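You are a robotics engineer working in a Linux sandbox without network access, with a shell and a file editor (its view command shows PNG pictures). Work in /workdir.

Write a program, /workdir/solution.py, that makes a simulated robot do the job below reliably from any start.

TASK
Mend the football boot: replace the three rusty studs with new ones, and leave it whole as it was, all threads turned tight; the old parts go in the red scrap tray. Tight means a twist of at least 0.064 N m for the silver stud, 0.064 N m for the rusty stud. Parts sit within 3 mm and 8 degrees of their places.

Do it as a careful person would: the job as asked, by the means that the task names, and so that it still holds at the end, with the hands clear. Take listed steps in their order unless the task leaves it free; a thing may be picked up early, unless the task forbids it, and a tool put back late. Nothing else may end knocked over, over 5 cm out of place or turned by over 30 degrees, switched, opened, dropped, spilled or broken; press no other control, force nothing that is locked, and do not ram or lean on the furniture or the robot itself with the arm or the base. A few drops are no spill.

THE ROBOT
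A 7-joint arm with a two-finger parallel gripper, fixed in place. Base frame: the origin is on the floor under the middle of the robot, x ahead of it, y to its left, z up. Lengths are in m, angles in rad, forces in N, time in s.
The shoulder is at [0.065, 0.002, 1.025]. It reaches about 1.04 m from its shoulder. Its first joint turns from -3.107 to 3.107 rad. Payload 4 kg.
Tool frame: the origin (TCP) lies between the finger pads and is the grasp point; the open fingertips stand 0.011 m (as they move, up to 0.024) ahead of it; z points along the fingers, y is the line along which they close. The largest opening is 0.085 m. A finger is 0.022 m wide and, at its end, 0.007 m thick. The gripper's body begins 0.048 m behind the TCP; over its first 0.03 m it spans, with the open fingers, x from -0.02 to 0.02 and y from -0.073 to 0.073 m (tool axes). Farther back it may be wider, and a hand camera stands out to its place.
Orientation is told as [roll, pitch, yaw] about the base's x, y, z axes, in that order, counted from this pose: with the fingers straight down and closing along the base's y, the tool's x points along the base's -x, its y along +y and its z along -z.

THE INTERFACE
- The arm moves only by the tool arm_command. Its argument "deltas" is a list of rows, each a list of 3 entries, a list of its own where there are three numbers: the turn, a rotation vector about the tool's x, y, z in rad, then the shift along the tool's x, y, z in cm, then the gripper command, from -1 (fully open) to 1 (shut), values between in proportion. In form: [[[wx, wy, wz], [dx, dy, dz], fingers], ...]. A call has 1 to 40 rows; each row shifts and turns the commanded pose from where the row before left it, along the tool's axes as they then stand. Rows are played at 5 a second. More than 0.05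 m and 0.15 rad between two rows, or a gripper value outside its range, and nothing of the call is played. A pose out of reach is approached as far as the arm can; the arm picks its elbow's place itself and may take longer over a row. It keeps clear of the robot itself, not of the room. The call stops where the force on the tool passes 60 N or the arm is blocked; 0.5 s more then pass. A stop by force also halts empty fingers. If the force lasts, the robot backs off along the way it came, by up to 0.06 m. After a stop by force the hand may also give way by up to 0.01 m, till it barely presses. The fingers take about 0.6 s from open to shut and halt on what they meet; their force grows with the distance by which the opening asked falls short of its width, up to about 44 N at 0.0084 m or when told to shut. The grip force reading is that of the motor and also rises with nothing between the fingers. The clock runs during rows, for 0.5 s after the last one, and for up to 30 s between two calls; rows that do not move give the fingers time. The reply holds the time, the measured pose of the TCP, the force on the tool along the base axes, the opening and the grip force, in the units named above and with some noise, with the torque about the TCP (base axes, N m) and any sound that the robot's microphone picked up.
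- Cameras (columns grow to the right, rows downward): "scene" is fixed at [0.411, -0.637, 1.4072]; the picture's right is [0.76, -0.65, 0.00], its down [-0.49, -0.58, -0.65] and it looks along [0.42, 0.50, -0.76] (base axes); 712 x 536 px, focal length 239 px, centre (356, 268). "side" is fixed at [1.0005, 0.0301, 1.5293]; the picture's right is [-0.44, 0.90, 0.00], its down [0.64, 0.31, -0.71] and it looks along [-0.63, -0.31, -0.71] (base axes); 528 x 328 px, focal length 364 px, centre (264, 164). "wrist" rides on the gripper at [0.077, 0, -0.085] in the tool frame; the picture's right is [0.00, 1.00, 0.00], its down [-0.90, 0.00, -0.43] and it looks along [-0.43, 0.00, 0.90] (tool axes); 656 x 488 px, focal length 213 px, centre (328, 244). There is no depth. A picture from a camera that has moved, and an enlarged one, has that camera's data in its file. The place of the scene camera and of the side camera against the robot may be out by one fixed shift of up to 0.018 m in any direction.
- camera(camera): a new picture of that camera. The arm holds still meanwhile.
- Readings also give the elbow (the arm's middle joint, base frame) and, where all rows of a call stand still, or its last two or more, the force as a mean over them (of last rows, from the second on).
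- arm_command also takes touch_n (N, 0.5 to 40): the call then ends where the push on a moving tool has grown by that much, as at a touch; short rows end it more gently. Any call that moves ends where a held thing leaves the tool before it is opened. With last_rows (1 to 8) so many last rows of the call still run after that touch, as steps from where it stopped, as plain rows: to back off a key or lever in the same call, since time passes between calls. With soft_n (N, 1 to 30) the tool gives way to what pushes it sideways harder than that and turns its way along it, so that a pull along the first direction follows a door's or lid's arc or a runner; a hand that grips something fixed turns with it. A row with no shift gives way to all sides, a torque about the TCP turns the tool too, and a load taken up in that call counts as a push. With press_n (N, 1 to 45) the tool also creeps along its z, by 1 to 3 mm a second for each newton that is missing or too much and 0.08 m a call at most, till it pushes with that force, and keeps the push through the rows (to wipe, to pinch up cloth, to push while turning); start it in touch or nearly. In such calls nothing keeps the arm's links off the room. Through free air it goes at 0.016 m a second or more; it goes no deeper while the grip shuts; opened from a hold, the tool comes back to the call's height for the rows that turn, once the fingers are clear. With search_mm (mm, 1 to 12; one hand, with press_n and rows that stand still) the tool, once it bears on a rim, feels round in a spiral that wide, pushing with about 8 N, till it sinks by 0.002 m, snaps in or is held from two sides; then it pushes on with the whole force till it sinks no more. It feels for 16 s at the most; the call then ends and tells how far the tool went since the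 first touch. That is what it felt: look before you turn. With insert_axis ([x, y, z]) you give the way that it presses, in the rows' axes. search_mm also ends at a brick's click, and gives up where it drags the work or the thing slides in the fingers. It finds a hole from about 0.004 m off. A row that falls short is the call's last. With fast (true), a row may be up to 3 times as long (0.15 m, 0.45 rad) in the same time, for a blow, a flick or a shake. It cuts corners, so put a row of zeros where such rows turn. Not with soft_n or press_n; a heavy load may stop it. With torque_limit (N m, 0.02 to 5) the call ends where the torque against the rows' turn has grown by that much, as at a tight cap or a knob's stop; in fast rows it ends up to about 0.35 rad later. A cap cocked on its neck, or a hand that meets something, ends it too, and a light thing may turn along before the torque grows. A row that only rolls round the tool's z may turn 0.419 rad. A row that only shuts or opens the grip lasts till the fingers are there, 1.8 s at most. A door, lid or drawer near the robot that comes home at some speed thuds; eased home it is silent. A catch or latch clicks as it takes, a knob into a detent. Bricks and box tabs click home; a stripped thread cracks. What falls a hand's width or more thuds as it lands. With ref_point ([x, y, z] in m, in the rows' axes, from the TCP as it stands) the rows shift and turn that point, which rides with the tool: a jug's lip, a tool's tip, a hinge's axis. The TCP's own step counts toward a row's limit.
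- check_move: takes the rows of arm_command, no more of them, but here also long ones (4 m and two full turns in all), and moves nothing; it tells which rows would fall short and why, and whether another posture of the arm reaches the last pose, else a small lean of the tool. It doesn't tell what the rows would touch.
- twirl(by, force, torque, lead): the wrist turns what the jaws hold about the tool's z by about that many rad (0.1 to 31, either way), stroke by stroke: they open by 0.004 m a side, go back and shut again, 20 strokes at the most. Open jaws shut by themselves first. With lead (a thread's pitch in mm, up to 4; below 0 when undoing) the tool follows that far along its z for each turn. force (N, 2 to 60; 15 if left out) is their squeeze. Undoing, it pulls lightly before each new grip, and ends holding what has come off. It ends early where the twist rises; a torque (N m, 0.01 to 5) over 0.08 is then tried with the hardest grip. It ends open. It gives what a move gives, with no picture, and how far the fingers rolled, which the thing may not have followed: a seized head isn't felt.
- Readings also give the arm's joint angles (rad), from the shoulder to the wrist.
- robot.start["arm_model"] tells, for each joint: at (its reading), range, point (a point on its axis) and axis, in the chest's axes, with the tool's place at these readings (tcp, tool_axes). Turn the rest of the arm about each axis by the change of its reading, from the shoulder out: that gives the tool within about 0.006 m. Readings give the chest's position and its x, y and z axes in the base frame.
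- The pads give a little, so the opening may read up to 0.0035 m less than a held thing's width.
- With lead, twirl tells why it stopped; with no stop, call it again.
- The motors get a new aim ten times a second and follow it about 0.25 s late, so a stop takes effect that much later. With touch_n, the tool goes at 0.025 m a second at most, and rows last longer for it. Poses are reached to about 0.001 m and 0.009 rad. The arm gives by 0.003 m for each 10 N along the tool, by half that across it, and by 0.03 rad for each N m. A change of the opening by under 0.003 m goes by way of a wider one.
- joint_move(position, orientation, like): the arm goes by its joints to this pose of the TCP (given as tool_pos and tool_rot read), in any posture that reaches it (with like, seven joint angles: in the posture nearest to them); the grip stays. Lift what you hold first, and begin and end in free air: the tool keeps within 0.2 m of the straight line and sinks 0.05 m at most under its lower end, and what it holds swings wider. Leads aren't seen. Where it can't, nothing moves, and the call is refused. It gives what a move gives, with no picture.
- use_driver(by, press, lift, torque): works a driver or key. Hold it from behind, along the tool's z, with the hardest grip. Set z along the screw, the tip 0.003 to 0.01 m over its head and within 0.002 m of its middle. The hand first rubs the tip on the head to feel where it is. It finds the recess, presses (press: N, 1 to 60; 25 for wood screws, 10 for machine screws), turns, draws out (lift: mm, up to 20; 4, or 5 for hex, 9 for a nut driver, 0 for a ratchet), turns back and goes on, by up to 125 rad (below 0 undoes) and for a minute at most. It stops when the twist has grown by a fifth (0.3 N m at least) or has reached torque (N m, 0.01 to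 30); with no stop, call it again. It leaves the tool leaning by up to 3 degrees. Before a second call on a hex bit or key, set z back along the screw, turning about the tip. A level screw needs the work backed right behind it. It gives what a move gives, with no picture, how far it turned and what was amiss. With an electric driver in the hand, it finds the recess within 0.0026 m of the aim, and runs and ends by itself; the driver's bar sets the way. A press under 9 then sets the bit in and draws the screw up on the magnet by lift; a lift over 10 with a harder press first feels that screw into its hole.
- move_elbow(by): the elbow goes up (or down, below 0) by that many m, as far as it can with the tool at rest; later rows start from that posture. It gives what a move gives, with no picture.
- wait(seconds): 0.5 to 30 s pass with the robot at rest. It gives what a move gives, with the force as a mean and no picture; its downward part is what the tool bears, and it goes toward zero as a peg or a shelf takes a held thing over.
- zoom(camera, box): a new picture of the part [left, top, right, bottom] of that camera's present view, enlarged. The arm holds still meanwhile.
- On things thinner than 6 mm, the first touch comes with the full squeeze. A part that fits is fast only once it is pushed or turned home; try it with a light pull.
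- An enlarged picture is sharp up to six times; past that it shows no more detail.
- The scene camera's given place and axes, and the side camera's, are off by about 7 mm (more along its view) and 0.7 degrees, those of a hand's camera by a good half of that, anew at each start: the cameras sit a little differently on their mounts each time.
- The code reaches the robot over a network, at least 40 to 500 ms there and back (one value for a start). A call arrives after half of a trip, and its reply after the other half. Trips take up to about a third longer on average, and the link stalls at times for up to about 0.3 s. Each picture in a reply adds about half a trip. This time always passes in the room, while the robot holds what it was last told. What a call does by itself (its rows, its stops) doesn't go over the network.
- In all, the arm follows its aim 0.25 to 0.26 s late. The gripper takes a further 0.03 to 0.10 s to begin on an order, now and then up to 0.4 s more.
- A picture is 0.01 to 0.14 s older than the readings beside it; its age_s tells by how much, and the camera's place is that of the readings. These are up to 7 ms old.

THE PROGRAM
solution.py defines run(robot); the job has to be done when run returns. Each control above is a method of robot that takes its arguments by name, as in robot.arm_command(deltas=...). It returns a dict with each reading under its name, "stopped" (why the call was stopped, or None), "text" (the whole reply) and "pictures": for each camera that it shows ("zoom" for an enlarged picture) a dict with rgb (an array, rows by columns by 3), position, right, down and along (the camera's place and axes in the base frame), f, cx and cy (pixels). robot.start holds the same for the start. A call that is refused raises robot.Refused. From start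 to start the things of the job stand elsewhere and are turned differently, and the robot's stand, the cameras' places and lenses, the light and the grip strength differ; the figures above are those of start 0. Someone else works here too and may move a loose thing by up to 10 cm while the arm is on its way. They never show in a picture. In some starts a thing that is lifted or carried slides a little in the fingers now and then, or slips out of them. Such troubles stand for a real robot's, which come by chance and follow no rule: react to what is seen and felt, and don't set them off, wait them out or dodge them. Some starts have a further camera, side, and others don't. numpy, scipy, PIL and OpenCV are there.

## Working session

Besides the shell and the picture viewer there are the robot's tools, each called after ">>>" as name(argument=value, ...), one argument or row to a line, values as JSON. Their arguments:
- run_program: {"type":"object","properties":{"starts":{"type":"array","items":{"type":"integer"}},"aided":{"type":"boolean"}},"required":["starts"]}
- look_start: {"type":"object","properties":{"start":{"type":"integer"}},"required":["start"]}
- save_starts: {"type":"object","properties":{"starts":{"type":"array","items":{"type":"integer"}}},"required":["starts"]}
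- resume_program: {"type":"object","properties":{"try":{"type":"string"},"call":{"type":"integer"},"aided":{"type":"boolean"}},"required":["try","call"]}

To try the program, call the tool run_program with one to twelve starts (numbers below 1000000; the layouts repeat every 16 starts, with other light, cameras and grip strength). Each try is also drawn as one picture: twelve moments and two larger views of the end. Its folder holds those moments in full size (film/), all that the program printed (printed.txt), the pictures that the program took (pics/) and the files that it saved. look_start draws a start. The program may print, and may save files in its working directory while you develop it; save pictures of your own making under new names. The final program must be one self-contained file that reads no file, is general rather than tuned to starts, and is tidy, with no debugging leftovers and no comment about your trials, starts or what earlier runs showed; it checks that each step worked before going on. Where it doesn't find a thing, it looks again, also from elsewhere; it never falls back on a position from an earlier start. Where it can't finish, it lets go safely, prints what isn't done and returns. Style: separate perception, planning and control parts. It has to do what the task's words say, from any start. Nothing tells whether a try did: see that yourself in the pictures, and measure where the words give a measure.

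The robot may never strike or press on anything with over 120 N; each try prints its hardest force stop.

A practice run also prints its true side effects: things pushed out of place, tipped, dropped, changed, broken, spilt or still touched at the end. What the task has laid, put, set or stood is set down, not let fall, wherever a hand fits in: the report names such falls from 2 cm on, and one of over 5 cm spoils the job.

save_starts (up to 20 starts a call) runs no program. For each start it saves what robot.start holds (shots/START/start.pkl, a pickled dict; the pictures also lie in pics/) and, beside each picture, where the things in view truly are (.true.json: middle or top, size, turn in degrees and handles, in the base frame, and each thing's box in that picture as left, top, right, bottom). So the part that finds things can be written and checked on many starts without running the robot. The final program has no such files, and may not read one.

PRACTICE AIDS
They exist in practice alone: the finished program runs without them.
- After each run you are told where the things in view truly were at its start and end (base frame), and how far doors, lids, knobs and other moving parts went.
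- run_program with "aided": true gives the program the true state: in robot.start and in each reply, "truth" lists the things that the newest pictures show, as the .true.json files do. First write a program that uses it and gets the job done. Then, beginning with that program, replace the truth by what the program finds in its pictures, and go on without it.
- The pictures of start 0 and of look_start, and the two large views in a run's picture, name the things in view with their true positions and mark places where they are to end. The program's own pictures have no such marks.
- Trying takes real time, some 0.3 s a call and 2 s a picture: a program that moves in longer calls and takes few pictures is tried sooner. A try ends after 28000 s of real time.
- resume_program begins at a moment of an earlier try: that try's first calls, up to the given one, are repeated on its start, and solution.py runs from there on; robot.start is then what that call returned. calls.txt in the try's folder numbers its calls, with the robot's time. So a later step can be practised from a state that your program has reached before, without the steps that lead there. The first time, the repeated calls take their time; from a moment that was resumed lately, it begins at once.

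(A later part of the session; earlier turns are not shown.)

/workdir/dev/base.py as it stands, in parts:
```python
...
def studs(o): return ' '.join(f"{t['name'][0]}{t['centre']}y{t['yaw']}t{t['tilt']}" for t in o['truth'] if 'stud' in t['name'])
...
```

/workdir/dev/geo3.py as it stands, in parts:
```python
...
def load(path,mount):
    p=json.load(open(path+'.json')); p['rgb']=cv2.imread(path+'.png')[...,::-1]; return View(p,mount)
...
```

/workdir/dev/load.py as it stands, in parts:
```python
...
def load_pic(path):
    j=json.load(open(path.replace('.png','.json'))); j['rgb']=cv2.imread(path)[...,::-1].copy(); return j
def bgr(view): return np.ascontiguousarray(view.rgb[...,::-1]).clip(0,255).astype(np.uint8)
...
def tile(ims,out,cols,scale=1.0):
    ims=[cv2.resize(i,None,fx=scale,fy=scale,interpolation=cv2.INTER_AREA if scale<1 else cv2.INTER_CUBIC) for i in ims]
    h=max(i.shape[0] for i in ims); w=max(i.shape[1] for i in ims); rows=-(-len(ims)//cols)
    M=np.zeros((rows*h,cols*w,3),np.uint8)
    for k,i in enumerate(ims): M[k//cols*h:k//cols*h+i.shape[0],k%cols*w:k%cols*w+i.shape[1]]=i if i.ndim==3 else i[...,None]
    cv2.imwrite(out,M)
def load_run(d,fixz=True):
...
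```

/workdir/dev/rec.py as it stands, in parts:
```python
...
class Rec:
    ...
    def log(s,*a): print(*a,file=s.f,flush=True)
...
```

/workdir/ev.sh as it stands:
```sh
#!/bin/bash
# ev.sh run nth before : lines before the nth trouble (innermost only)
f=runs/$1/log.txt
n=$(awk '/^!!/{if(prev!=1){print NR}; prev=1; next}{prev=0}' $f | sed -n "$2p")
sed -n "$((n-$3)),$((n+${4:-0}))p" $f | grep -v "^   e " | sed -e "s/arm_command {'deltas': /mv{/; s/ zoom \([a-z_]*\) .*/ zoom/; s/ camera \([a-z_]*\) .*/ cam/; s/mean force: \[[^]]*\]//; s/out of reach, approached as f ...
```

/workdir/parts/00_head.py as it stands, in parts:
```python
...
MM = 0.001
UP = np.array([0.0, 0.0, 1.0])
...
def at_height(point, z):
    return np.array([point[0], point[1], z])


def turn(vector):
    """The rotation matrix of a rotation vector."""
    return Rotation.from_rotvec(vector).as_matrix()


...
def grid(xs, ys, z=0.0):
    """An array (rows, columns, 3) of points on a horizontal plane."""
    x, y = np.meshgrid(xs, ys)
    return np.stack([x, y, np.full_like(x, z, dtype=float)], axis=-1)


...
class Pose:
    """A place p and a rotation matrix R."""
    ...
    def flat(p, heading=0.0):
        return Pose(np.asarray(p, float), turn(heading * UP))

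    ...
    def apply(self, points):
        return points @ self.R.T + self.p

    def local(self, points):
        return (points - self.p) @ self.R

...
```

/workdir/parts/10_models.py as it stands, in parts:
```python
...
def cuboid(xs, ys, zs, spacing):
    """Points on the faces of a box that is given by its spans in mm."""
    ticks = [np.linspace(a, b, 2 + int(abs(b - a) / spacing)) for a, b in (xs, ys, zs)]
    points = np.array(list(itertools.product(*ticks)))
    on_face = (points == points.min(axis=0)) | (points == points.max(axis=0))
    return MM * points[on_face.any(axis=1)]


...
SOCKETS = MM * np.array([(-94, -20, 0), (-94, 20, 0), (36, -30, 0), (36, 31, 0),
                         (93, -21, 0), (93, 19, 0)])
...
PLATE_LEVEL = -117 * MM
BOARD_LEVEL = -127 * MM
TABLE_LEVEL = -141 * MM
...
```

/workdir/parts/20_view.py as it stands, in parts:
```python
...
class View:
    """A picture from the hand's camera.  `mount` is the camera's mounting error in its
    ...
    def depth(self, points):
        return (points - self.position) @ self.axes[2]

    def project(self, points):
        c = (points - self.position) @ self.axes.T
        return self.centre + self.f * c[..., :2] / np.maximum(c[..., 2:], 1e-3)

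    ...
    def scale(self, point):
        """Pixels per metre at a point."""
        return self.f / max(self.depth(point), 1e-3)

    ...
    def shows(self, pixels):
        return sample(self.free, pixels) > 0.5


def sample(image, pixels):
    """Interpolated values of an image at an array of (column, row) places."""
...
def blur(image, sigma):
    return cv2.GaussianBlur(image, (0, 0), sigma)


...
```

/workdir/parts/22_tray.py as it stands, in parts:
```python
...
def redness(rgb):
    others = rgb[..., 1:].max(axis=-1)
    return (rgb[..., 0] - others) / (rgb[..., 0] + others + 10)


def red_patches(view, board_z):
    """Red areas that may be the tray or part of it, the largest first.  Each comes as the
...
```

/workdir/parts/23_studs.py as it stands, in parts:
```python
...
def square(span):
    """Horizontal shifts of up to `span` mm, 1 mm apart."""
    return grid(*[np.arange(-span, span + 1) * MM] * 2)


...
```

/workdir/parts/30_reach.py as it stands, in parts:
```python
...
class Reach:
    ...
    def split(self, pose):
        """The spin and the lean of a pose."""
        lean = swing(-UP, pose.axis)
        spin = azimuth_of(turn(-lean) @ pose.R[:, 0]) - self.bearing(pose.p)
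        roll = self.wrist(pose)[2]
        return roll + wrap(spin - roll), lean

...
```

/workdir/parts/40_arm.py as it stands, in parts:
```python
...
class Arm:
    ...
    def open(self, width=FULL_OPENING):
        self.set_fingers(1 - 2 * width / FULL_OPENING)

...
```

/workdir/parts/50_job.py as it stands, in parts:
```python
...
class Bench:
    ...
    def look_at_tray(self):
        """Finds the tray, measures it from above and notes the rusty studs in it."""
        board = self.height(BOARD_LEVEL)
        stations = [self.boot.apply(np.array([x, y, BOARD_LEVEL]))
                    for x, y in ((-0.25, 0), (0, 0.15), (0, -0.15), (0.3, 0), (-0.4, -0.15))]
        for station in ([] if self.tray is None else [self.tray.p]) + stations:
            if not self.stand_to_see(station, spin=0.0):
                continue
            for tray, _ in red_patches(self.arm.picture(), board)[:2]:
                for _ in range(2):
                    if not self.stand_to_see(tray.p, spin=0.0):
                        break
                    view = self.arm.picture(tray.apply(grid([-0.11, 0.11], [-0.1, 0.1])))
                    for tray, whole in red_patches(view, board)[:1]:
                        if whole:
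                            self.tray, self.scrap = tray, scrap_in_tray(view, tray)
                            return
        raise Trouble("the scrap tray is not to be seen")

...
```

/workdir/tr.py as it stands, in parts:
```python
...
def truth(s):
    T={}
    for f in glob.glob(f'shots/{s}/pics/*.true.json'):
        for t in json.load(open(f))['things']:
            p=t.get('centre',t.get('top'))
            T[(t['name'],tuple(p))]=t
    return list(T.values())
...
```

View /workdir/v/a.png

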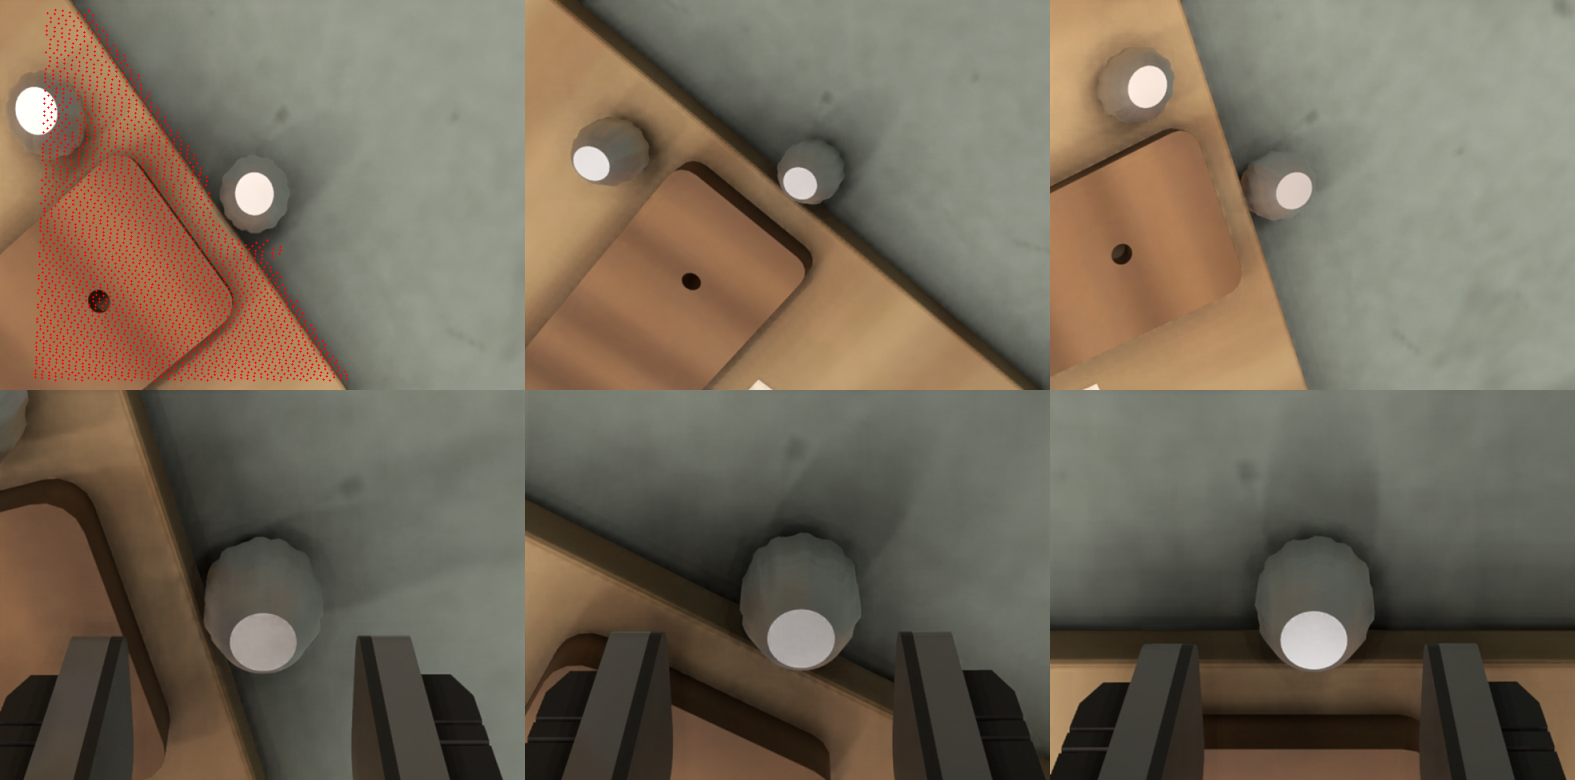

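```bash
cd /workdir && echo "--- 38"; ./ev.sh 015_start38 1 26 40 | sed -e 's/ F \[[^]]*\]//; s/ q \[[^]]*\]//' | grep -v " zoom$\| cam$"; echo "--- 45"; grep -n "plan_grasp\|^!! \(pick\|bring\|fetch\)\|fit_loose 3\|stopped in row.*left" runs/015_start45/log.txt | sed -e "s/arm_command {'deltas': /mv{/; s/ q \[[^]]*\] stopped.*//; s/, / /g" | cut -c1-170 | head -60
```

```text
--- 38
  = fit_boot 0.98 n 311 moved [0.7 -0.9 0.0] 0.08 at [382.2 414.2 881.2] 0.1s
  = plan_placement ('upright' [428.6 330.9 881.2] np.float64(3.93)) 0.1s
270 mv{5} t 1147.2 [0.4267 0.3283 0.945] [0.005 -0.155 -2.356] w 0.0184 
>> measure_hold []
  = fit_held 0.73 p [6.0 -0.0 24.7] was [6.1 -0.0 25.0] slant 0.154 was 0.154 [428.2 329.7 925.6] tilt 0.3 true s d=[-0.8 -1.3 -0.4] tilt 2 0.4s
>> insert [4 3.927]
  = fit_boot 0.95 n 293 moved [-0.1 0.1 0.0] -0.01 at [382.0 414.2 881.2] 0.1s
>> lower ['upright' 3.927 [0.428 0.331 0.881]]
273 arm_command {T 'deltas': 9} t 1151.3 [0.4276 0.3301 0.9164] [0.003 -0.155 -2.356] w 0.0184 
274 mv{1} t 1152.3 [0.4276 0.3302 0.9168] [0.003 -0.155 -2.356] w 0.0184 
275 mv{1} t 1153.3 [0.4269 0.3298 0.9166] [-0.003 -0.148 -2.354] w 0.0184 
276 arm_command {T 'deltas': 10} t 1155.8 [0.4263 0.3292 0.9107] [-0.003 -0.15 -2.354] w 0.0184 stopped in row 8: TOUCH
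  = lower -1.8 0.0s
>> measure_hold []
  = fit_held 0.61 p [8.5 0.0 19.3] was [6.0 -0.0 24.7] slant 0.086 was 0.154 [430.4 333.4 896.3] tilt 3.7 true s d=[2.4 2.4 4.3] tilt 0 0.4s
!! insert the stud has missed its socket
!! bring_new the stud has missed its socket
>> recover []
278 mv{5} t 1158.5 [0.4278 0.3311 0.9426] [-0.004 -0.153 -2.353] w 0.0184 
>> bring_new []
>> look_at_boot []
279 mv{5} t 1160.4 [0.3385 0.3509 0.9711] [0.002 -0.005 -2.18] w 0.0184 
  = fit_boot 0.99 n 314 moved [0.9 -1.2 0.0] 0.00 at [381.9 414.3 881.2] 0.1s
  = plan_placement ('upright' [428.3 331.1 881.2] np.float64(3.93)) 0.1s
282 mv{5} t 1163.5 [0.4237 0.326 0.9391] [0.0 -0.091 -2.358] w 0.0184 
>> measure_hold []
  = fit_held 0.67 p [5.8 0.0 25.0] was [8.5 0.0 19.3] slant 0.163 was 0.086 [425.9 328.2 919.7] tilt 4.1 true s d=[-1.1 -0.8 -0.3] tilt 4 0.4s
>> insert [4 3.927]
  = fit_boot 0.94 n 290 moved [-0.1 -0.3 0.0] 0.02 at [381.8 414.1 881.2] 0.1s
>> lower ['upright' 3.927 [0.428 0.331 0.881]]
285 arm_command {T 'deltas': 6} t 1167.1 [0.4272 0.3302 0.9166] [-0.003 -0.164 -2.356] w 0.0184 
286 arm_command {T 'deltas': 9} t 1169.6 [0.4264 0.3295 0.9108] [0.0 -0.164 -2.356] w 0.0184 stopped in row 8: TOUCH
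  = lower -2.0 0.0s
>> measure_hold []
  = fit_held 0.70 p [5.8 0.0 24.9] was [5.8 0.0 25.0] slant 0.168 was 0.163 [427.6 330.7 891.3] tilt 0.2 true s d=[-0.4 -0.3 -0.7] tilt 0 0.4s
>> let_go []
288 mv{2} t 1171.8 [0.4264 0.3295 0.9108] [0.002 -0.164 -2.356] w 0.0299 
289 mv{4} t 1173.5 [0.4306 0.3332 0.9432] [0.0 -0.164 -2.356] w 0.0304 
>> tighten [4]
>> hover_over_socket [4]
290 mv{2} t 1174.9 [0.4307 0.3333 0.9431] [0.002 -0.164 -2.356] w 0.0304 
291 mv{4} t 1176.5 [0.4285 0.3316 0.94] [0.002 0.003 -2.412] w 0.0297 
  = fit_boot 0.94 n 270 moved [0.3 -0.0 0.0] 0.03 at [382.1 414.0 881.2] 0.1s
--- 45
71:  = fit_loose 3 views 0.66 [383.0 -472.8 766.6] tilt 0.0 true s d=[-0.0 0.2 0.6] tilt 0 3.0s
82:  = fit_loose 3 views 0.68 [263.6 -669.9 766.9] tilt 0.0 true s d=[0.6 0.1 0.9] tilt 0 3.1s
93:  = fit_loose 3 views 0.66 [277.0 -567.6 766.3] tilt 0.0 true s d=[1.0 0.4 0.3] tilt 0 2.5s
402:  = plan_grasp lean 0.10 held [0.5 0.0 23.5] q [ 0.12  0.8  -2.04] clear 10 spare 176 7.0s
511:  = plan_grasp lean 0.00 held [0.0 0.0 23.5] q [ 0.    1.33 -0.03] clear 30 spare 32 2.8s
519:!! pick_up the hand touched something on its way to a stud
520:!! fetch the hand touched something on its way to a stud
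547:  = fit_loose 3 views 0.69 [263.7 -669.8 767.1] tilt 0.0 true s d=[0.7 0.2 1.1] tilt 0 3.1s
549:  = plan_grasp lean 0.00 held [0.0 -0.0 23.5] q [ 0.    0.99 -0.1 ] clear 30 spare 124 1.2s
670:  = plan_grasp lean 0.00 held [-0.0 0.0 23.5] q [ 0.    1.33 -0.56] clear 30 spare 32 3.6s
678:!! pick_up the hand touched something on its way to a stud
679:!! fetch the hand touched something on its way to a stud
706:  = fit_loose 3 views 0.69 [263.9 -670.0 767.0] tilt 0.0 true s d=[0.9 0.0 1.0] tilt 0 2.9s
708:  = plan_grasp lean 0.00 held [0.0 0.0 23.5] q [0.   1.33 0.49] clear 30 spare 31 5.8s
730:351 mv{14} t 1421.8 [0.3084 -0.6213 0.9711] [0.028 0.044 2.454] w 0.0 F [3.4 0.7 0.5] q [-1.309 0.97 -0.445 0.606 0.372 1.56 0.374] heard: thud ; stopped in row 9: th
732:!! look_at_boot a move was stopped: stopped in row 9: the held thing left the tool; the commanded pose is now the measured one
733:!! bring_new a move was stopped: stopped in row 9: the held thing left the tool; the commanded pose is now the measured one
743:!! fetch a move was stopped: the arm fell short of a pose
771:  = fit_loose 3 views 0.33 [315.7 -617.9 751.3] tilt 81.7 true s d=[-117.3 -91.9 -135.7] tilt 0 2.7s
782:  = fit_loose 3 views 0.37 [273.8 -659.9 750.1] tilt 96.1 true s d=[-159.2 -133.9 -136.9] tilt 0 3.3s
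793:  = fit_loose 3 views 0.24 [298.3 -634.4 752.0] tilt 0.0 true s d=[-134.7 -108.4 -135.0] tilt 0 3.0s
804:  = fit_loose 3 views 0.13 [249.0 -458.9 748.9] tilt 90.0 true s d=[-184.0 67.1 -138.1] tilt 0 3.1s
815:  = fit_loose 3 views 0.32 [314.3 -619.8 751.0] tilt 0.0 true s d=[-118.7 -93.8 -136.0] tilt 0 2.3s
826:  = fit_loose 3 views 0.13 [117.8 -573.1 749.5] tilt 90.0 true s d=[2.8 330.9 0.5] tilt 90 2.5s
837:  = fit_loose 3 views 0.12 [94.9 -596.3 750.0] tilt 90.0 true s d=[-20.1 307.7 1.0] tilt 90 2.5s
867:  = fit_loose 3 views 0.29 [657.9 -531.5 748.8] tilt 90.0 true s d=[54.9 -94.5 -138.2] tilt 0 2.3s
878:  = fit_loose 3 views 0.24 [559.4 -624.0 751.1] tilt 90.0 true s d=[49.4 -95.0 -135.9] tilt 0 2.7s
889:  = fit_loose 3 views 0.38 [274.0 -659.8 750.2] tilt 90.0 true s d=[-159.0 -133.8 -136.8] tilt 0 2.2s
900:  = fit_loose 3 views 0.37 [316.2 -617.4 751.3] tilt 73.0 true s d=[-116.8 -91.4 -135.7] tilt 0 2.8s
911:  = fit_loose 3 views 0.19 [320.9 -611.1 762.2] tilt 90.0 true s d=[-112.1 -85.1 -124.8] tilt 0 2.8s
922:  = fit_loose 3 views 0.13 [175.6 -471.1 748.4] tilt 79.3 true s d=[-257.4 54.9 -138.6] tilt 0 2.4s
933:  = fit_loose 3 views 0.13 [276.2 -352.0 761.3] tilt 80.0 true s d=[-156.8 174.0 -125.7] tilt 0 2.3s
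944:  = fit_loose 3 views 0.21 [299.0 -634.7 750.6] tilt 90.0 true s d=[-134.0 -108.7 -136.4] tilt 0 2.4s
956:  = fit_loose 3 views 0.42 [627.2 -561.5 751.5] tilt 6.7 true s d=[117.2 -32.5 -135.5] tilt 0 2.9s
967:  = fit_loose 3 views 0.06 [113.8 -509.6 773.7] tilt 90.0 true s d=[-319.2 16.4 -113.3] tilt 0 3.0s
978:  = fit_loose 3 views 0.17 [485.5 -196.9 772.9] tilt 90.0 true r d=[-186.5 128.1 2.9] tilt 0 2.6s
989:  = fit_loose 3 views 0.43 [580.5 -607.1 750.5] tilt 0.0 true s d=[70.5 -78.1 -136.5] tilt 0 3.3s
1026:  = fit_loose 3 views 0.33 [315.6 -617.8 751.8] tilt 83.7 true s d=[-117.4 -91.8 -135.2] tilt 0 3.2s
1037:  = fit_loose 3 views 0.04 [42.7 -486.9 771.5] tilt 90.0 true s d=[-390.3 39.1 -115.5] tilt 0 3.1s
1048:  = fit_loose 3 views 0.06 [142.6 -384.4 763.6] tilt 90.0 true s d=[-290.4 141.6 -123.4] tilt 0 3.0s
1059:  = fit_loose 3 views 0.39 [274.0 -660.0 749.4] tilt 90.0 true s d=[-159.0 -134.0 -137.6] tilt 0 2.8s
1070:  = fit_loose 3 views 0.08 [226.0 -307.6 751.3] tilt 90.0 true s d=[-207.0 218.4 -135.7] tilt 0 2.9s
1081:  = fit_loose 3 views 0.33 [632.0 -554.4 764.3] tilt 0.0 true s d=[29.0 -117.4 -122.7] tilt 0 2.7s
1092:  = fit_loose 3 views 0.03 [-11.6 -501.6 763.3] tilt 90.0 true s d=[-126.6 402.4 14.3] tilt 90 2.7s
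1103:  = fit_loose 3 views 0.08 [210.6 -344.2 762.9] tilt 90.0 true s d=[-222.4 181.8 -124.1] tilt 0 3.1s
1114:  = fit_loose 3 views 0.13 [320.3 -218.8 763.9] tilt 90.0 true s d=[-256.7 187.2 -123.1] tilt 0 3.3s
1125:  = fit_loose 3 views 0.14 [375.8 -170.2 763.0] tilt 90.0 true s d=[-201.2 235.8 -124.0] tilt 0 3.4s
1136:  = fit_loose 3 views 0.25 [298.7 -634.8 748.3] tilt 180.0 true s d=[-134.3 -108.8 -138.7] tilt 0 3.3s
1147:  = fit_loose 3 views 0.13 [377.9 -226.2 749.3] tilt 78.1 true s d=[-199.1 179.8 -137.7] tilt 0 3.6s
1158:  = fit_loose 3 views 0.19 [254.2 -724.9 747.1] tilt 90.0 true s d=[139.2 179.1 -1.9] tilt 90 3.1s
1169:  = fit_loose 3 views 0.10 [721.3 -62.1 748.6] tilt 90.0 true r d=[4.3 218.9 -21.4] tilt 0 3.1s
1170:!! fetch no new stud is to be found
1195:  = fit_loose 3 views 0.38 [273.6 -659.8 749.7] tilt 96.3 true s d=[-159.4 -133.8 -137.3] tilt 0 2.1s
1206:  = fit_loose 3 views 0.36 [315.9 -617.8 751.3] tilt 76.8 true s d=[-117.1 -91.8 -135.7] tilt 0 2.4s
1217:  = fit_loose 3 views 0.26 [299.4 -634.5 750.0] tilt 90.0 true s d=[-133.6 -108.5 -137.0] tilt 0 3.2s
1228:  = fit_loose 3 views 0.16 [250.9 -457.4 748.3] tilt 90.0 true s d=[-182.1 68.6 -138.7] tilt 0 2.7s
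1239:  = fit_loose 3 views 0.12 [121.0 -571.3 752.0] tilt 90.0 true s d=[6.0 332.7 3.0] tilt 90 2.6s
1250:  = fit_loose 3 views 0.14 [96.1 -594.6 750.1] tilt 90.0 true s d=[-18.9 309.4 1.1] tilt 90 3.1s
1280:  = fit_loose 3 views 0.29 [657.8 -531.8 748.9] tilt 90.0 true s d=[54.8 -94.8 -138.1] tilt 0 2.7s
1291:  = fit_loose 3 views 0.25 [559.9 -624.8 750.2] tilt 90.0 true s d=[49.9 -95.8 -136.8] tilt 0 3.1s
```

```bash
cd /workdir && cat > dev/t12.py <<'EOF'
exec(open('dev/load.py').read())
ims=[]
for d in sys.argv[1:]:
    boot,V=load_run(d); board=boot.p[2]+BOARD_LEVEL; tray=None
    for v in V:
        if v.tag=='look_at_tray' and v.f>300:
            P=[p for p in red_patches(v,board)[:1] if p[1]]
            if P: tray=P[0][0]
        if v.tag=='scrap' and v.f<300:
            inside = cuboid((-56, 56), (-46, 46), (20, 20), 6)
            px = v.project(tray.apply(inside[(np.abs(inside[:, :2]) > [0.05, 0.04]).any(axis=1)])); px=px[v.shows(px)]
            r=redness(sample(v.rgb,px)); im=bgr(v); print(d,v.n,len(px),(r>0.28).mean().round(2),(r>0.2).mean().round(2),np.percentile(r,[5,50]).round(2))
            for p,q in zip(px,r): cv2.circle(im,tuple(np.round(p).astype(int)),2,(0,255,0) if q>0.28 else (255,0,0),-1)
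            ims.append(im)
tile(ims[:3],'v/a.png',3,0.8)
EOF
python3 dev/t12.py 015_start44 015_start32 015_start35 015_start38 015_start46
```

```text
015_start44 90 200 1.0 1.0 [0.35 0.42]
015_start44 139 158 0.42 0.99 [0.21 0.26]
015_start44 147 156 0.42 1.0 [0.21 0.26]
015_start44 155 158 0.42 0.99 [0.21 0.27]
015_start44 163 152 0.42 1.0 [0.21 0.26]
015_start44 171 154 0.43 1.0 [0.21 0.26]
015_start32 91 208 1.0 1.0 [0.31 0.39]
015_start32 139 226 0.94 1.0 [0.27 0.37]
015_start32 186 156 1.0 1.0 [0.31 0.39]
015_start35 91 208 1.0 1.0 [0.36 0.42]
015_start35 137 226 0.99 1.0 [0.33 0.4 ]
015_start35 189 158 1.0 1.0 [0.34 0.42]
015_start38 101 210 1.0 1.0 [0.33 0.4 ]
015_start38 149 228 0.94 1.0 [0.27 0.37]
015_start38 196 160 0.98 1.0 [0.32 0.41]
015_start46 88 218 1.0 1.0 [0.32 0.4 ]
015_start46 138 168 1.0 1.0 [0.35 0.43]
015_start46 184 206 1.0 1.0 [0.33 0.41]
```

View /workdir/v/a.png

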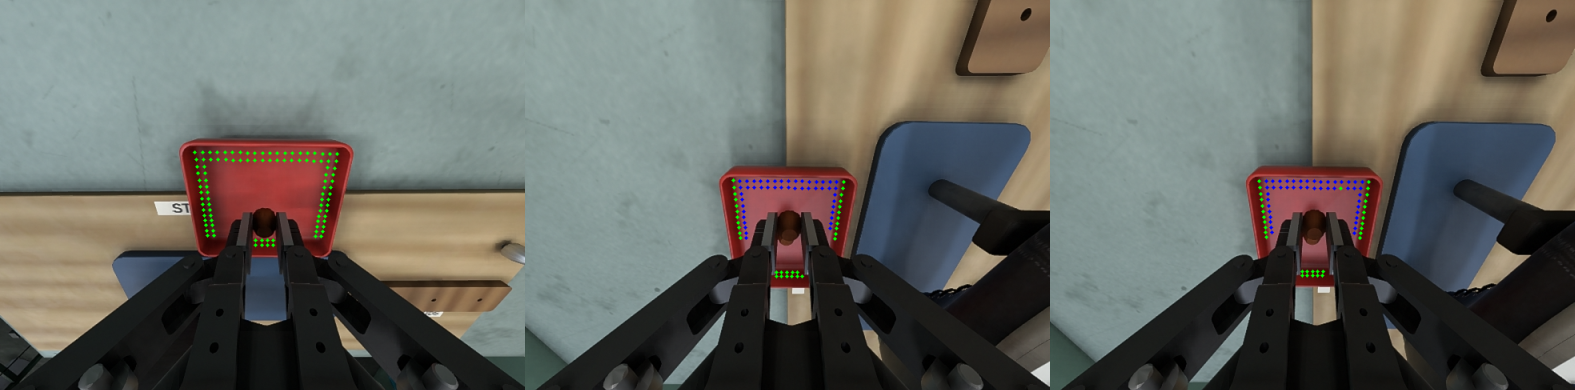

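```bash
cd /workdir && ./ev.sh 015_start45 1 7; ./ev.sh 015_start45 2 7; ./ev.sh 015_start45 3 8;  ./ev.sh 015_start45 4 5; ./ev.sh 015_start45 6 9; cat > dev/t13.py <<'EOF'
exec(open('dev/load.py').read())
boot,V=load_run('015_start45'); ims=[]
for target in ([0.2636,-0.6699,0.767],[0.5805,-0.6071,0.7505],[0.6272,-0.5615,0.7515],[0.274,-0.660,0.7502]):
    target=np.array(target)
    W=[v for v in V if v.tag in('inspect',) and np.abs(v.project(target)-np.array([328,244])).max()<60]
    ims.append(bgr(W[0 if len(ims)<3 else -1]))
S=[v for v in V if v.tag=='survey']; t=np.array([0.115,-0.904,0.749])
W=[v for v in S if v.shows(v.project(t)[None])[0] and v.n>350]
for v in W[:2]:
    im=bgr(v); cv2.circle(im,tuple(v.project(t).astype(int)),22,(0,255,0),1); ims.append(im)
tile(ims,'v/a.png',3,0.7)
EOF
python3 dev/t13.py
```

```text
250 mv{2} t 1112.4 [0.5139 -0.531 0.9393] [-0.002 0.017 2.279] w 0.0299 F [0.4 0.6 0.6] q [-0.86 1.141 0.052 0.274 -0.051 1.71 0.012] 
251 mv{14} t 1115.9 [0.264 -0.6694 0.8163] [-0.002 0.002 1.833] w 0.0299 F [-0.8 -0.4 0.9] q [-1.253 1.183 0.099 0.572 -0.096 1.386 -0.002] 
252 zoom
  = fit_again 0.68 moved [0.1 0.0 0.0] [263.7 -669.9 766.9] tilt 0.0 true s d=[0.7 0.1 0.9] tilt 0 0.3s
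253 arm_command {T 'deltas': 9} t 1119.2 [0.2639 -0.6699 0.7871] [-0.002 0.002 1.833] w 0.0299 F [-1.0 2.2 -0.2] q [-1.253 1.213 0.099 0.6 -0.098 1.33 0.002] stopped in row 9: TOUCH
!! pick_up the hand touched something on its way to a stud
324 mv{2} t 1373.5 [0.4338 -0.5249 0.9392] [0.002 0.0 2.192] w 0.0303 F [-0.1 -0.3 -0.2] q [-1.082 0.941 -0.393 0.763 0.318 1.48 -0.138] 
325 mv{14} t 1377.1 [0.2632 -0.6702 0.8179] [0.0 0.002 1.307] w 0.0303 F [-0.5 -0.3 0.6] q [-1.333 1.201 -0.243 0.552 0.232 1.401 -0.63] 
326 zoom
  = fit_again 0.70 moved [-0.1 -0.5 0.0] [263.6 -670.3 767.1] tilt 0.0 true s d=[0.6 -0.3 1.1] tilt 0 0.3s
327 arm_command {T 'deltas': 9} t 1380.2 [0.2638 -0.6697 0.7875] [0.0 0.004 1.307] w 0.0303 F [-1.2 -0.3 0.0] q [-1.335 1.225 -0.236 0.593 0.229 1.335 -0.634] stopped in row 9: TOUCH
!! pick_up the hand touched something on its way to a stud
>> measure_hold []
350 zoom
  = fit_held 0.70 p [-1.3 -0.0 25.0] was [-0.1 -0.0 23.5] slant 0.010 was 0.002 [261.8 -671.8 798.4] tilt 0.6 true s d=[-0.2 1.2 -0.6] tilt 1 0.4s
>> bring_new []
>> look_at_boot []
351 mv{14} t 1421.8 [0.3084 -0.6213 0.9711] [0.028 0.044 2.454] w 0.0 F [3.4 0.7 0.5] q [-1.309 0.97 -0.445 0.606 0.372 1.56 0.374] heard: thud ; stopped in row 9: the held thing left the tool
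!! look_at_boot a move was stopped: stopped in row 9: the held thing left the tool
>> fetch []
>> search ['silver' 1 [0.308 -0.621 0.971]]
>> look_at_boot []
353 mv{8} t 1425.5 [0.4406 -0.4603 0.9702] [0.011 0.003 2.831] w 0.0301 F [0.3 0.7 0.0] q [-1.107 0.806 -0.548 0.986 0.398 1.433 0.342] 
!! look_at_boot a move was stopped: the arm fell short of a pose
713 zoom
  = fit_again 0.51 moved [0.2 -4.2 0.0] [581.4 -610.7 750.5] tilt 0.0 true s d=[71.4 -81.7 -136.5] tilt 0 0.2s
714 mv{1} t 2076.2 [0.5788 -0.6018 0.7974] [0.0 0.274 1.829] w 0.0301 F [0.7 -0.9 0.3] q [-0.775 1.316 0.22 0.367 -0.087 1.223 -0.487] 
715 mv{1} t 2077.2 [0.5794 -0.6024 0.799] [0.002 0.279 1.834] w 0.0301 F [0.9 0.8 -0.1] q [-0.773 1.312 0.222 0.374 -0.084 1.216 -0.483] 
716 arm_command {T 'deltas': 9} t 2079.5 [0.58 -0.6088 0.7798] [0.002 0.279 1.834] w 0.0301 F [0.0 0.2 0.4] q [-0.785 1.363 0.222 0.316 -0.087 1.22 -0.483] stopped in row 8: TOUCH
!! pick_up the hand touched something on its way to a stud
```

View /workdir/v/a.png

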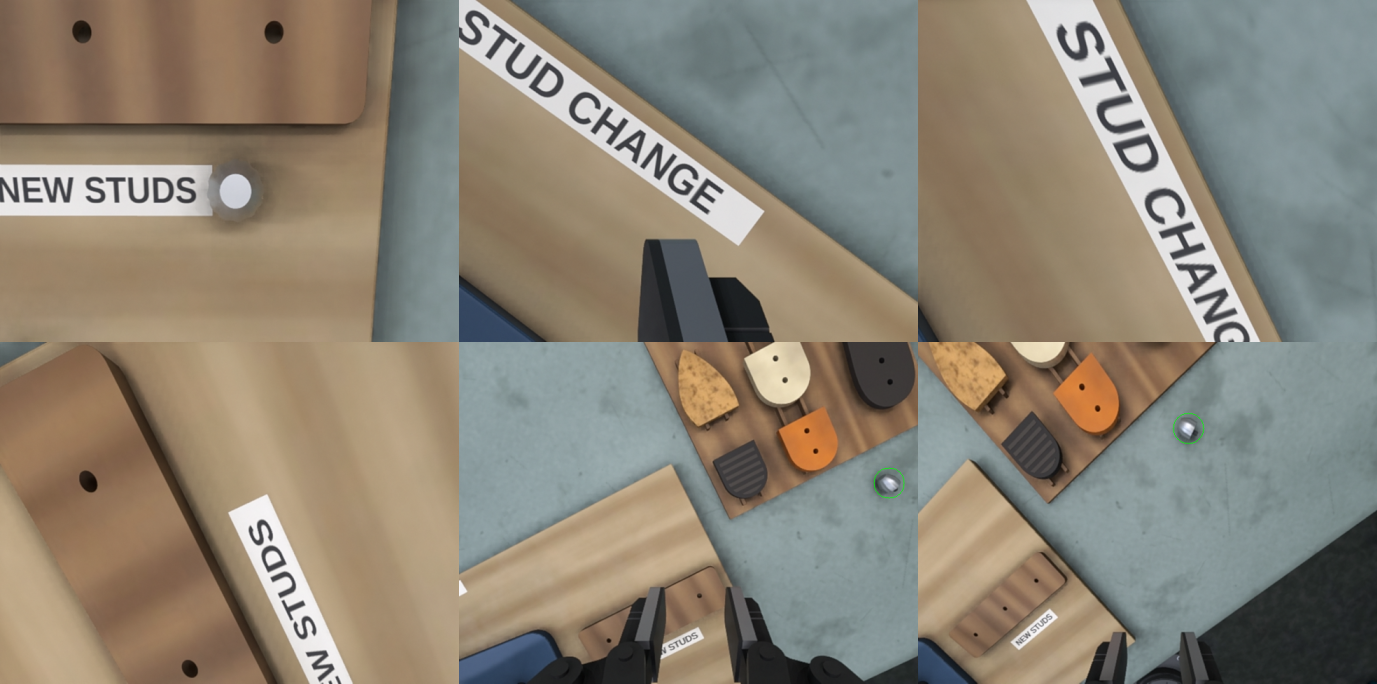

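```bash
cd /workdir && cat > dev/st.py <<'EOF'
import glob,re,sys,numpy as np
np.set_printoptions(precision=2,suppress=True,linewidth=160)
for name in ('fit_held','fit_in_socket','fit_again','fit_loose 3 views'):
    R=[]
    for f in sorted(glob.glob(f'runs/{sys.argv[1]}*/log.txt')):
        for l in open(f):
            m=re.match(r'  = '+name+r' (\S+) .*tilt (\S+) true (\w) d=(\[.*?\]) tilt (\d+)',l)
            if m: R.append([float(m.group(1))]+eval(m.group(4))+[float(m.group(2))-float(m.group(5))])
    R=np.array(R)
    if not len(R): continue
    e=np.linalg.norm(R[:,1:4],axis=1); ok=e<12
    print(name,len(R),'score min/p5/med',np.percentile(R[ok,0],[0,5,50]),'err mean',R[ok,1:4].mean(0),'sd',R[ok,1:4].std(0),'|e| p50/95/max',np.percentile(e[ok],[50,95,100]),'false max',R[~ok,0].max(initial=0),(~ok).sum())
S=[float(l.split()[2]) for f in glob.glob(f'runs/{sys.argv[1]}*/log.txt') for l in open(f) if l.startswith('  = fit_boot')]
print('fit_boot',np.percentile(S,[0,1,5,50]))
print('calib z',sorted(eval(l.split('calibrate')[1].rsplit(' ',1)[0])[1][2] for f in glob.glob(f'runs/{sys.argv[1]}*/log.txt') for l in open(f) if '= calibrate (' in l))
EOF
python3 dev/st.py 015
cat > dev/t14.py <<'EOF'
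exec(open('dev/load.py').read())
def flatness(views,place,z):
    pts=at_height(place,z)+square(14); best=-1
    P=[sample(blur(v.rgb.mean(axis=2),0.5*MM*v.scale(place)),v.project(pts)) for v in views]
    P=[p-blur(p,5.0) for p in P]
    return min(np.corrcoef(a.ravel(),b.ravel())[0,1] for a,b in itertools.combinations(P,2))
T=[];F=[]
for d in sorted(os.path.basename(x) for x in glob.glob('runs/015*')):
    if d.endswith('37'): continue
    boot,V=load_run(d); byn={v.n:v for v in V}; cur=None
    for l in open(f'runs/{d}/log.txt'):
        if l.startswith('>> inspect'): cur=[]
        elif cur is not None and ' zoom inspect' in l: cur.append(byn[int(l.split()[0])])
        elif cur and '= fit_loose' in l:
            m=re.match(r'.*views (\S+) (\[.*?\]) tilt (\S+) true (\w) d=(\[.*?\])',l) if (re:=__import__('re')) else 0
            p=np.array(eval(m.group(2)))*MM; true=np.linalg.norm(eval(m.group(5)))<8
            f=max(flatness(cur,p,boot.p[2]+z+dz) for z in (TABLE_LEVEL,BOARD_LEVEL,PLATE_LEVEL) for dz in (-.001,.001))
            (T if true else F).append((round(float(f),2),float(m.group(1)))); cur=None
print('true',sorted(T)[::-1][:14],len(T)); print('false',sorted(F,key=lambda x:-x[1])[:30])
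EOF
python3 dev/t14.py
```

```text
fit_held 119 score min/p5/med [0.4  0.57 0.67] err mean [-0.16  0.11 -0.19] sd [0.77 0.73 0.76] |e| p50/95/max [0.95 1.73 6.83] false max 0.0 0
fit_in_socket 168 score min/p5/med [0.6  0.65 0.73] err mean [ 0.25 -0.1   0.78] sd [0.48 0.46 0.85] |e| p50/95/max [1.11 2.36 3.48] false max 0.0 0
fit_again 45 score min/p5/med [0.5  0.56 0.68] err mean [ 0.15 -0.17  0.73] sd [0.48 0.41 0.36] |e| p50/95/max [0.93 1.8  1.94] false max 0.51 4
fit_loose 3 views 129 score min/p5/med [0.53 0.55 0.68] err mean [ 0.32 -0.14  0.79] sd [0.42 0.49 0.37] |e| p50/95/max [1.03 1.84 1.93] false max 0.43 82
fit_boot [0.88 0.9  0.91 0.96]
calib z [881.2, 881.3, 881.3, 881.3, 881.4, 881.5, 881.5, 881.6, 881.9, 882.0]
true [(0.87, 0.68), (0.84, 0.69), (0.79, 0.7), (0.76, 0.55), (0.76, 0.53), (0.72, 0.64), (0.71, 0.63), (0.63, 0.57), (0.62, 0.73), (0.62, 0.72), (0.62, 0.55), (0.61, 0.73), (0.6, 0.74), (0.6, 0.73)] 47
false [(0.77, 0.43), (0.81, 0.43), (0.93, 0.42), (0.8, 0.42), (0.67, 0.42), (0.75, 0.39), (0.95, 0.38), (0.9, 0.38), (0.93, 0.38), (0.95, 0.37), (0.72, 0.37), (0.73, 0.37), (0.81, 0.36), (0.77, 0.36), (0.87, 0.36), (0.85, 0.35), (0.88, 0.33), (0.91, 0.33), (0.4, 0.33), (0.84, 0.32), (0.76, 0.31), (0.84, 0.31), (0.76, 0.31), (0.83, 0.31), (0.92, 0.3), (0.96, 0.29), (0.96, 0.29), (0.8, 0.29), (0.93, 0.29), (0.82, 0.28)]
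```

```bash
cd /workdir && for s in 32 35 38 39 41 46; do echo -n "$s: "; grep "twirl {\|^>> tighten\|^>> unscrew" runs/015_start$s/log.txt | sed -e 's/^>> \(.\).*/|\1/; s/.*fingers rolled: \([-0-9.]*\) ; strokes: \([0-9]*\)/\1\/\2/; s/ ; stopped: the twist at.*/T/; s/ ; stopped: it has come.*/O/' | tr '\n' ' '; echo; done; grep -h "= lower" runs/015*/log.txt | awk '{printf "%s ",$3}'; echo; grep -h -A12 "^>> regrasp" runs/015_start38/log.txt | grep -v "^   e" | sed -e 's/ F \[.*//' | cut -c1-170 | head -14
```

```text
32: |u -15.533/6 -15.533/6 -9.425/4O |u -15.184/6 -15.184/6 -9.076/4O |u -15.533/6 -15.533/6 -9.25/4O |t 15.708/6 15.184/6 6.44/5T |t 15.533/6 15.533/6 6.336/5T |t 15.882/6 15.708/6 5.603/4T 
35: |u -16.057/6 -16.057/6 -6.632/3O |u -15.882/6 -15.882/6 -6.458/3O |u -16.057/6 -16.057/6 -6.632/3O |t 16.057/6 15.882/6 5.341/4T |t 16.057/6 16.057/6 5.515/4T |t 16.232/6 16.232/6 5.236/4T 
38: |u -16.057/6 -16.057/6 -6.632/3O |u -15.882/6 -15.882/6 -6.458/3O |u -16.057/6 -16.057/6 -6.632/3O |t 16.057/6 15.882/6 5.794/4T |t 16.057/6 16.057/6 5.253/4T |t 16.232/6 16.232/6 5.236/4T 
39: |u -15.533/6 -15.533/6 -9.25/4O |u -15.184/6 -15.184/6 -8.901/4O |u -15.533/6 -15.533/6 -9.25/4O |t 15.708/6 15.184/6 6.423/5T 0.035/2T 0.017/2T |t 15.533/6 15.533/6 6.51/5T |t 15.708/6 15.708/6 6.283/5T 
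41: |u -15.708/6 -15.533/6 -9.25/4O |u -15.184/6 -15.184/6 -9.076/4O |u -15.533/6 -15.533/6 -9.25/4O |t 15.708/6 15.184/6 6.44/5T |t 15.533/6 15.533/6 6.528/5T |t 15.708/6 15.708/6 6.301/5T 
46: |u -15.708/6 -15.533/6 -9.25/4O |u -15.184/6 -15.184/6 -8.901/4O |u -15.533/6 -15.533/6 -9.25/4O |t 15.708/6 15.184/6 6.894/5T |t 15.708/6 15.708/6 5.603/4T |t 15.708/6 15.708/6 5.62/4T 
-1.9 -0.8 -1.0 -2.2 -2.2 -1.7 3.6 1.1 -0.7 -1.1 -0.6 -1.4 -1.2 -0.4 -0.8 1.4 -1.6 -1.5 -1.7 -1.0 -1.1 -0.9 1.0 -1.8 -2.0 -1.8 4.8 -1.4 -1.3 -0.5 -1.5 -1.9 -0.8 -1.8 -1.7 3.3 -0.5 -1.5 -1.3 -1.6 -1.0 -2.1 -0.7 4.4 3.0 -0.4 -0.2 -0.2 -1.5 -0.5 -1.8 -1.6 -0.6 -1.4 -0.3 -0.9 -1.9 -0.5 
>> regrasp []
  = plan_placement None 3.4s
  = plan_placement ('lying', [654.2, 229.8, 754.2], np.float64(1.83)) 0.4s
331 arm_command {'deltas': 5} t 1400.0 [0.6529, 0.2368, 0.8136] [0.005, 0.79, 1.836] w 0.0183
>> measure_hold []
332 zoom measure_hold {'camera': 'wrist', 'box': [271.533, 263.203, 381.994, 345.375]}
  = fit_held 0.63 p [-3.9, 0.0, 23.0] was [-4.1, -0.0, 22.9] slant 0.786 was 0.781 [654.8, 229.5, 794.6] tilt 90.3 true s d=[-0.2, -0.5, -1.4] tilt 90 0.5s
>> lower ['lying', 1.833, [0.654, 0.23, 0.754]]
333 arm_command {'touch_n': 3.0, 'deltas': 9} t 1403.9 [0.6526, 0.2363, 0.7862] [0.0, 0.782, 1.836] w 0.0183
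334 arm_command {'touch_n': 3.0, 'deltas': 9} t 1406.4 [0.6518, 0.2363, 0.7807] [0.0, 0.782, 1.834] w 0.0183
--
>> regrasp []
  = plan_placement ('upright', [654.2, 258.1, 754.2], np.float64(1.05)) 0.3s
351 arm_command {'deltas': 23} t 1444.2 [0.6448, 0.2412, 0.8087] [0.0, -0.715, 1.047] w 0.0179
```

```bash
cd /workdir && cat > dev/t15.py <<'EOF'
exec(open('dev/load.py').read())
ims=[]
for s in (2,5,6,12,13,15):
    pic=load_pic(glob.glob(f'shots/{s}/pics/*scene.png')[0]); v=View(pic,np.zeros(6))
    T=[t for f in glob.glob(f'shots/{s}/pics/*.true.json') for t in (lambda j:j if isinstance(j,list) else j.get('things',j))(json.load(open(f)))]
    tray=[t for t in T if t['name']=='scrap tray'][0]; studs=np.array([t['centre'] for t in T if 'stud' in t['name'] and t['centre'][2]>0.88]); studs=np.unique(studs,axis=0)
    h=math.radians(round(tray['yaw']/45)*45); b=Pose.flat(at_height(studs.mean(0)-turn(h*UP)@SOCKETS.mean(0),0.74),h)
    g=grid(np.arange(-0.9,1.3,0.0028),np.arange(0.7,-0.6,-0.0028)); px=v.project(b.apply(g)); im=np.ascontiguousarray(sample(v.rgb,px)[...,::-1]).astype(np.uint8)
    im[(px<0).any(-1)|(px>v.rgb.shape[1::-1]).any(-1)|(v.depth(b.apply(g))<0.05)]=0
    to=lambda p:(int((p[0]+0.9)/0.0028),int((0.7-p[1])/0.0028))
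    sh=b.local(np.array([0.065,0,0.74]))
    for r in (0.7,0.97): cv2.circle(im,to(sh),int(r/0.0028),(0,255,0),1)
    for x in np.arange(-0.8,1.3,0.2):
        for y in np.arange(-0.4,0.7,0.2): cv2.circle(im,to((x,y)),2 if abs(x)+abs(y)>0.01 else 5,(0,0,255),-1)
    cv2.putText(im,str(s),(5,25),0,0.8,(255,255,255),2); ims.append(im)
tile(ims,'v/a.png',2,1)
EOF
python3 dev/t15.py
```

```text
(no output)
```

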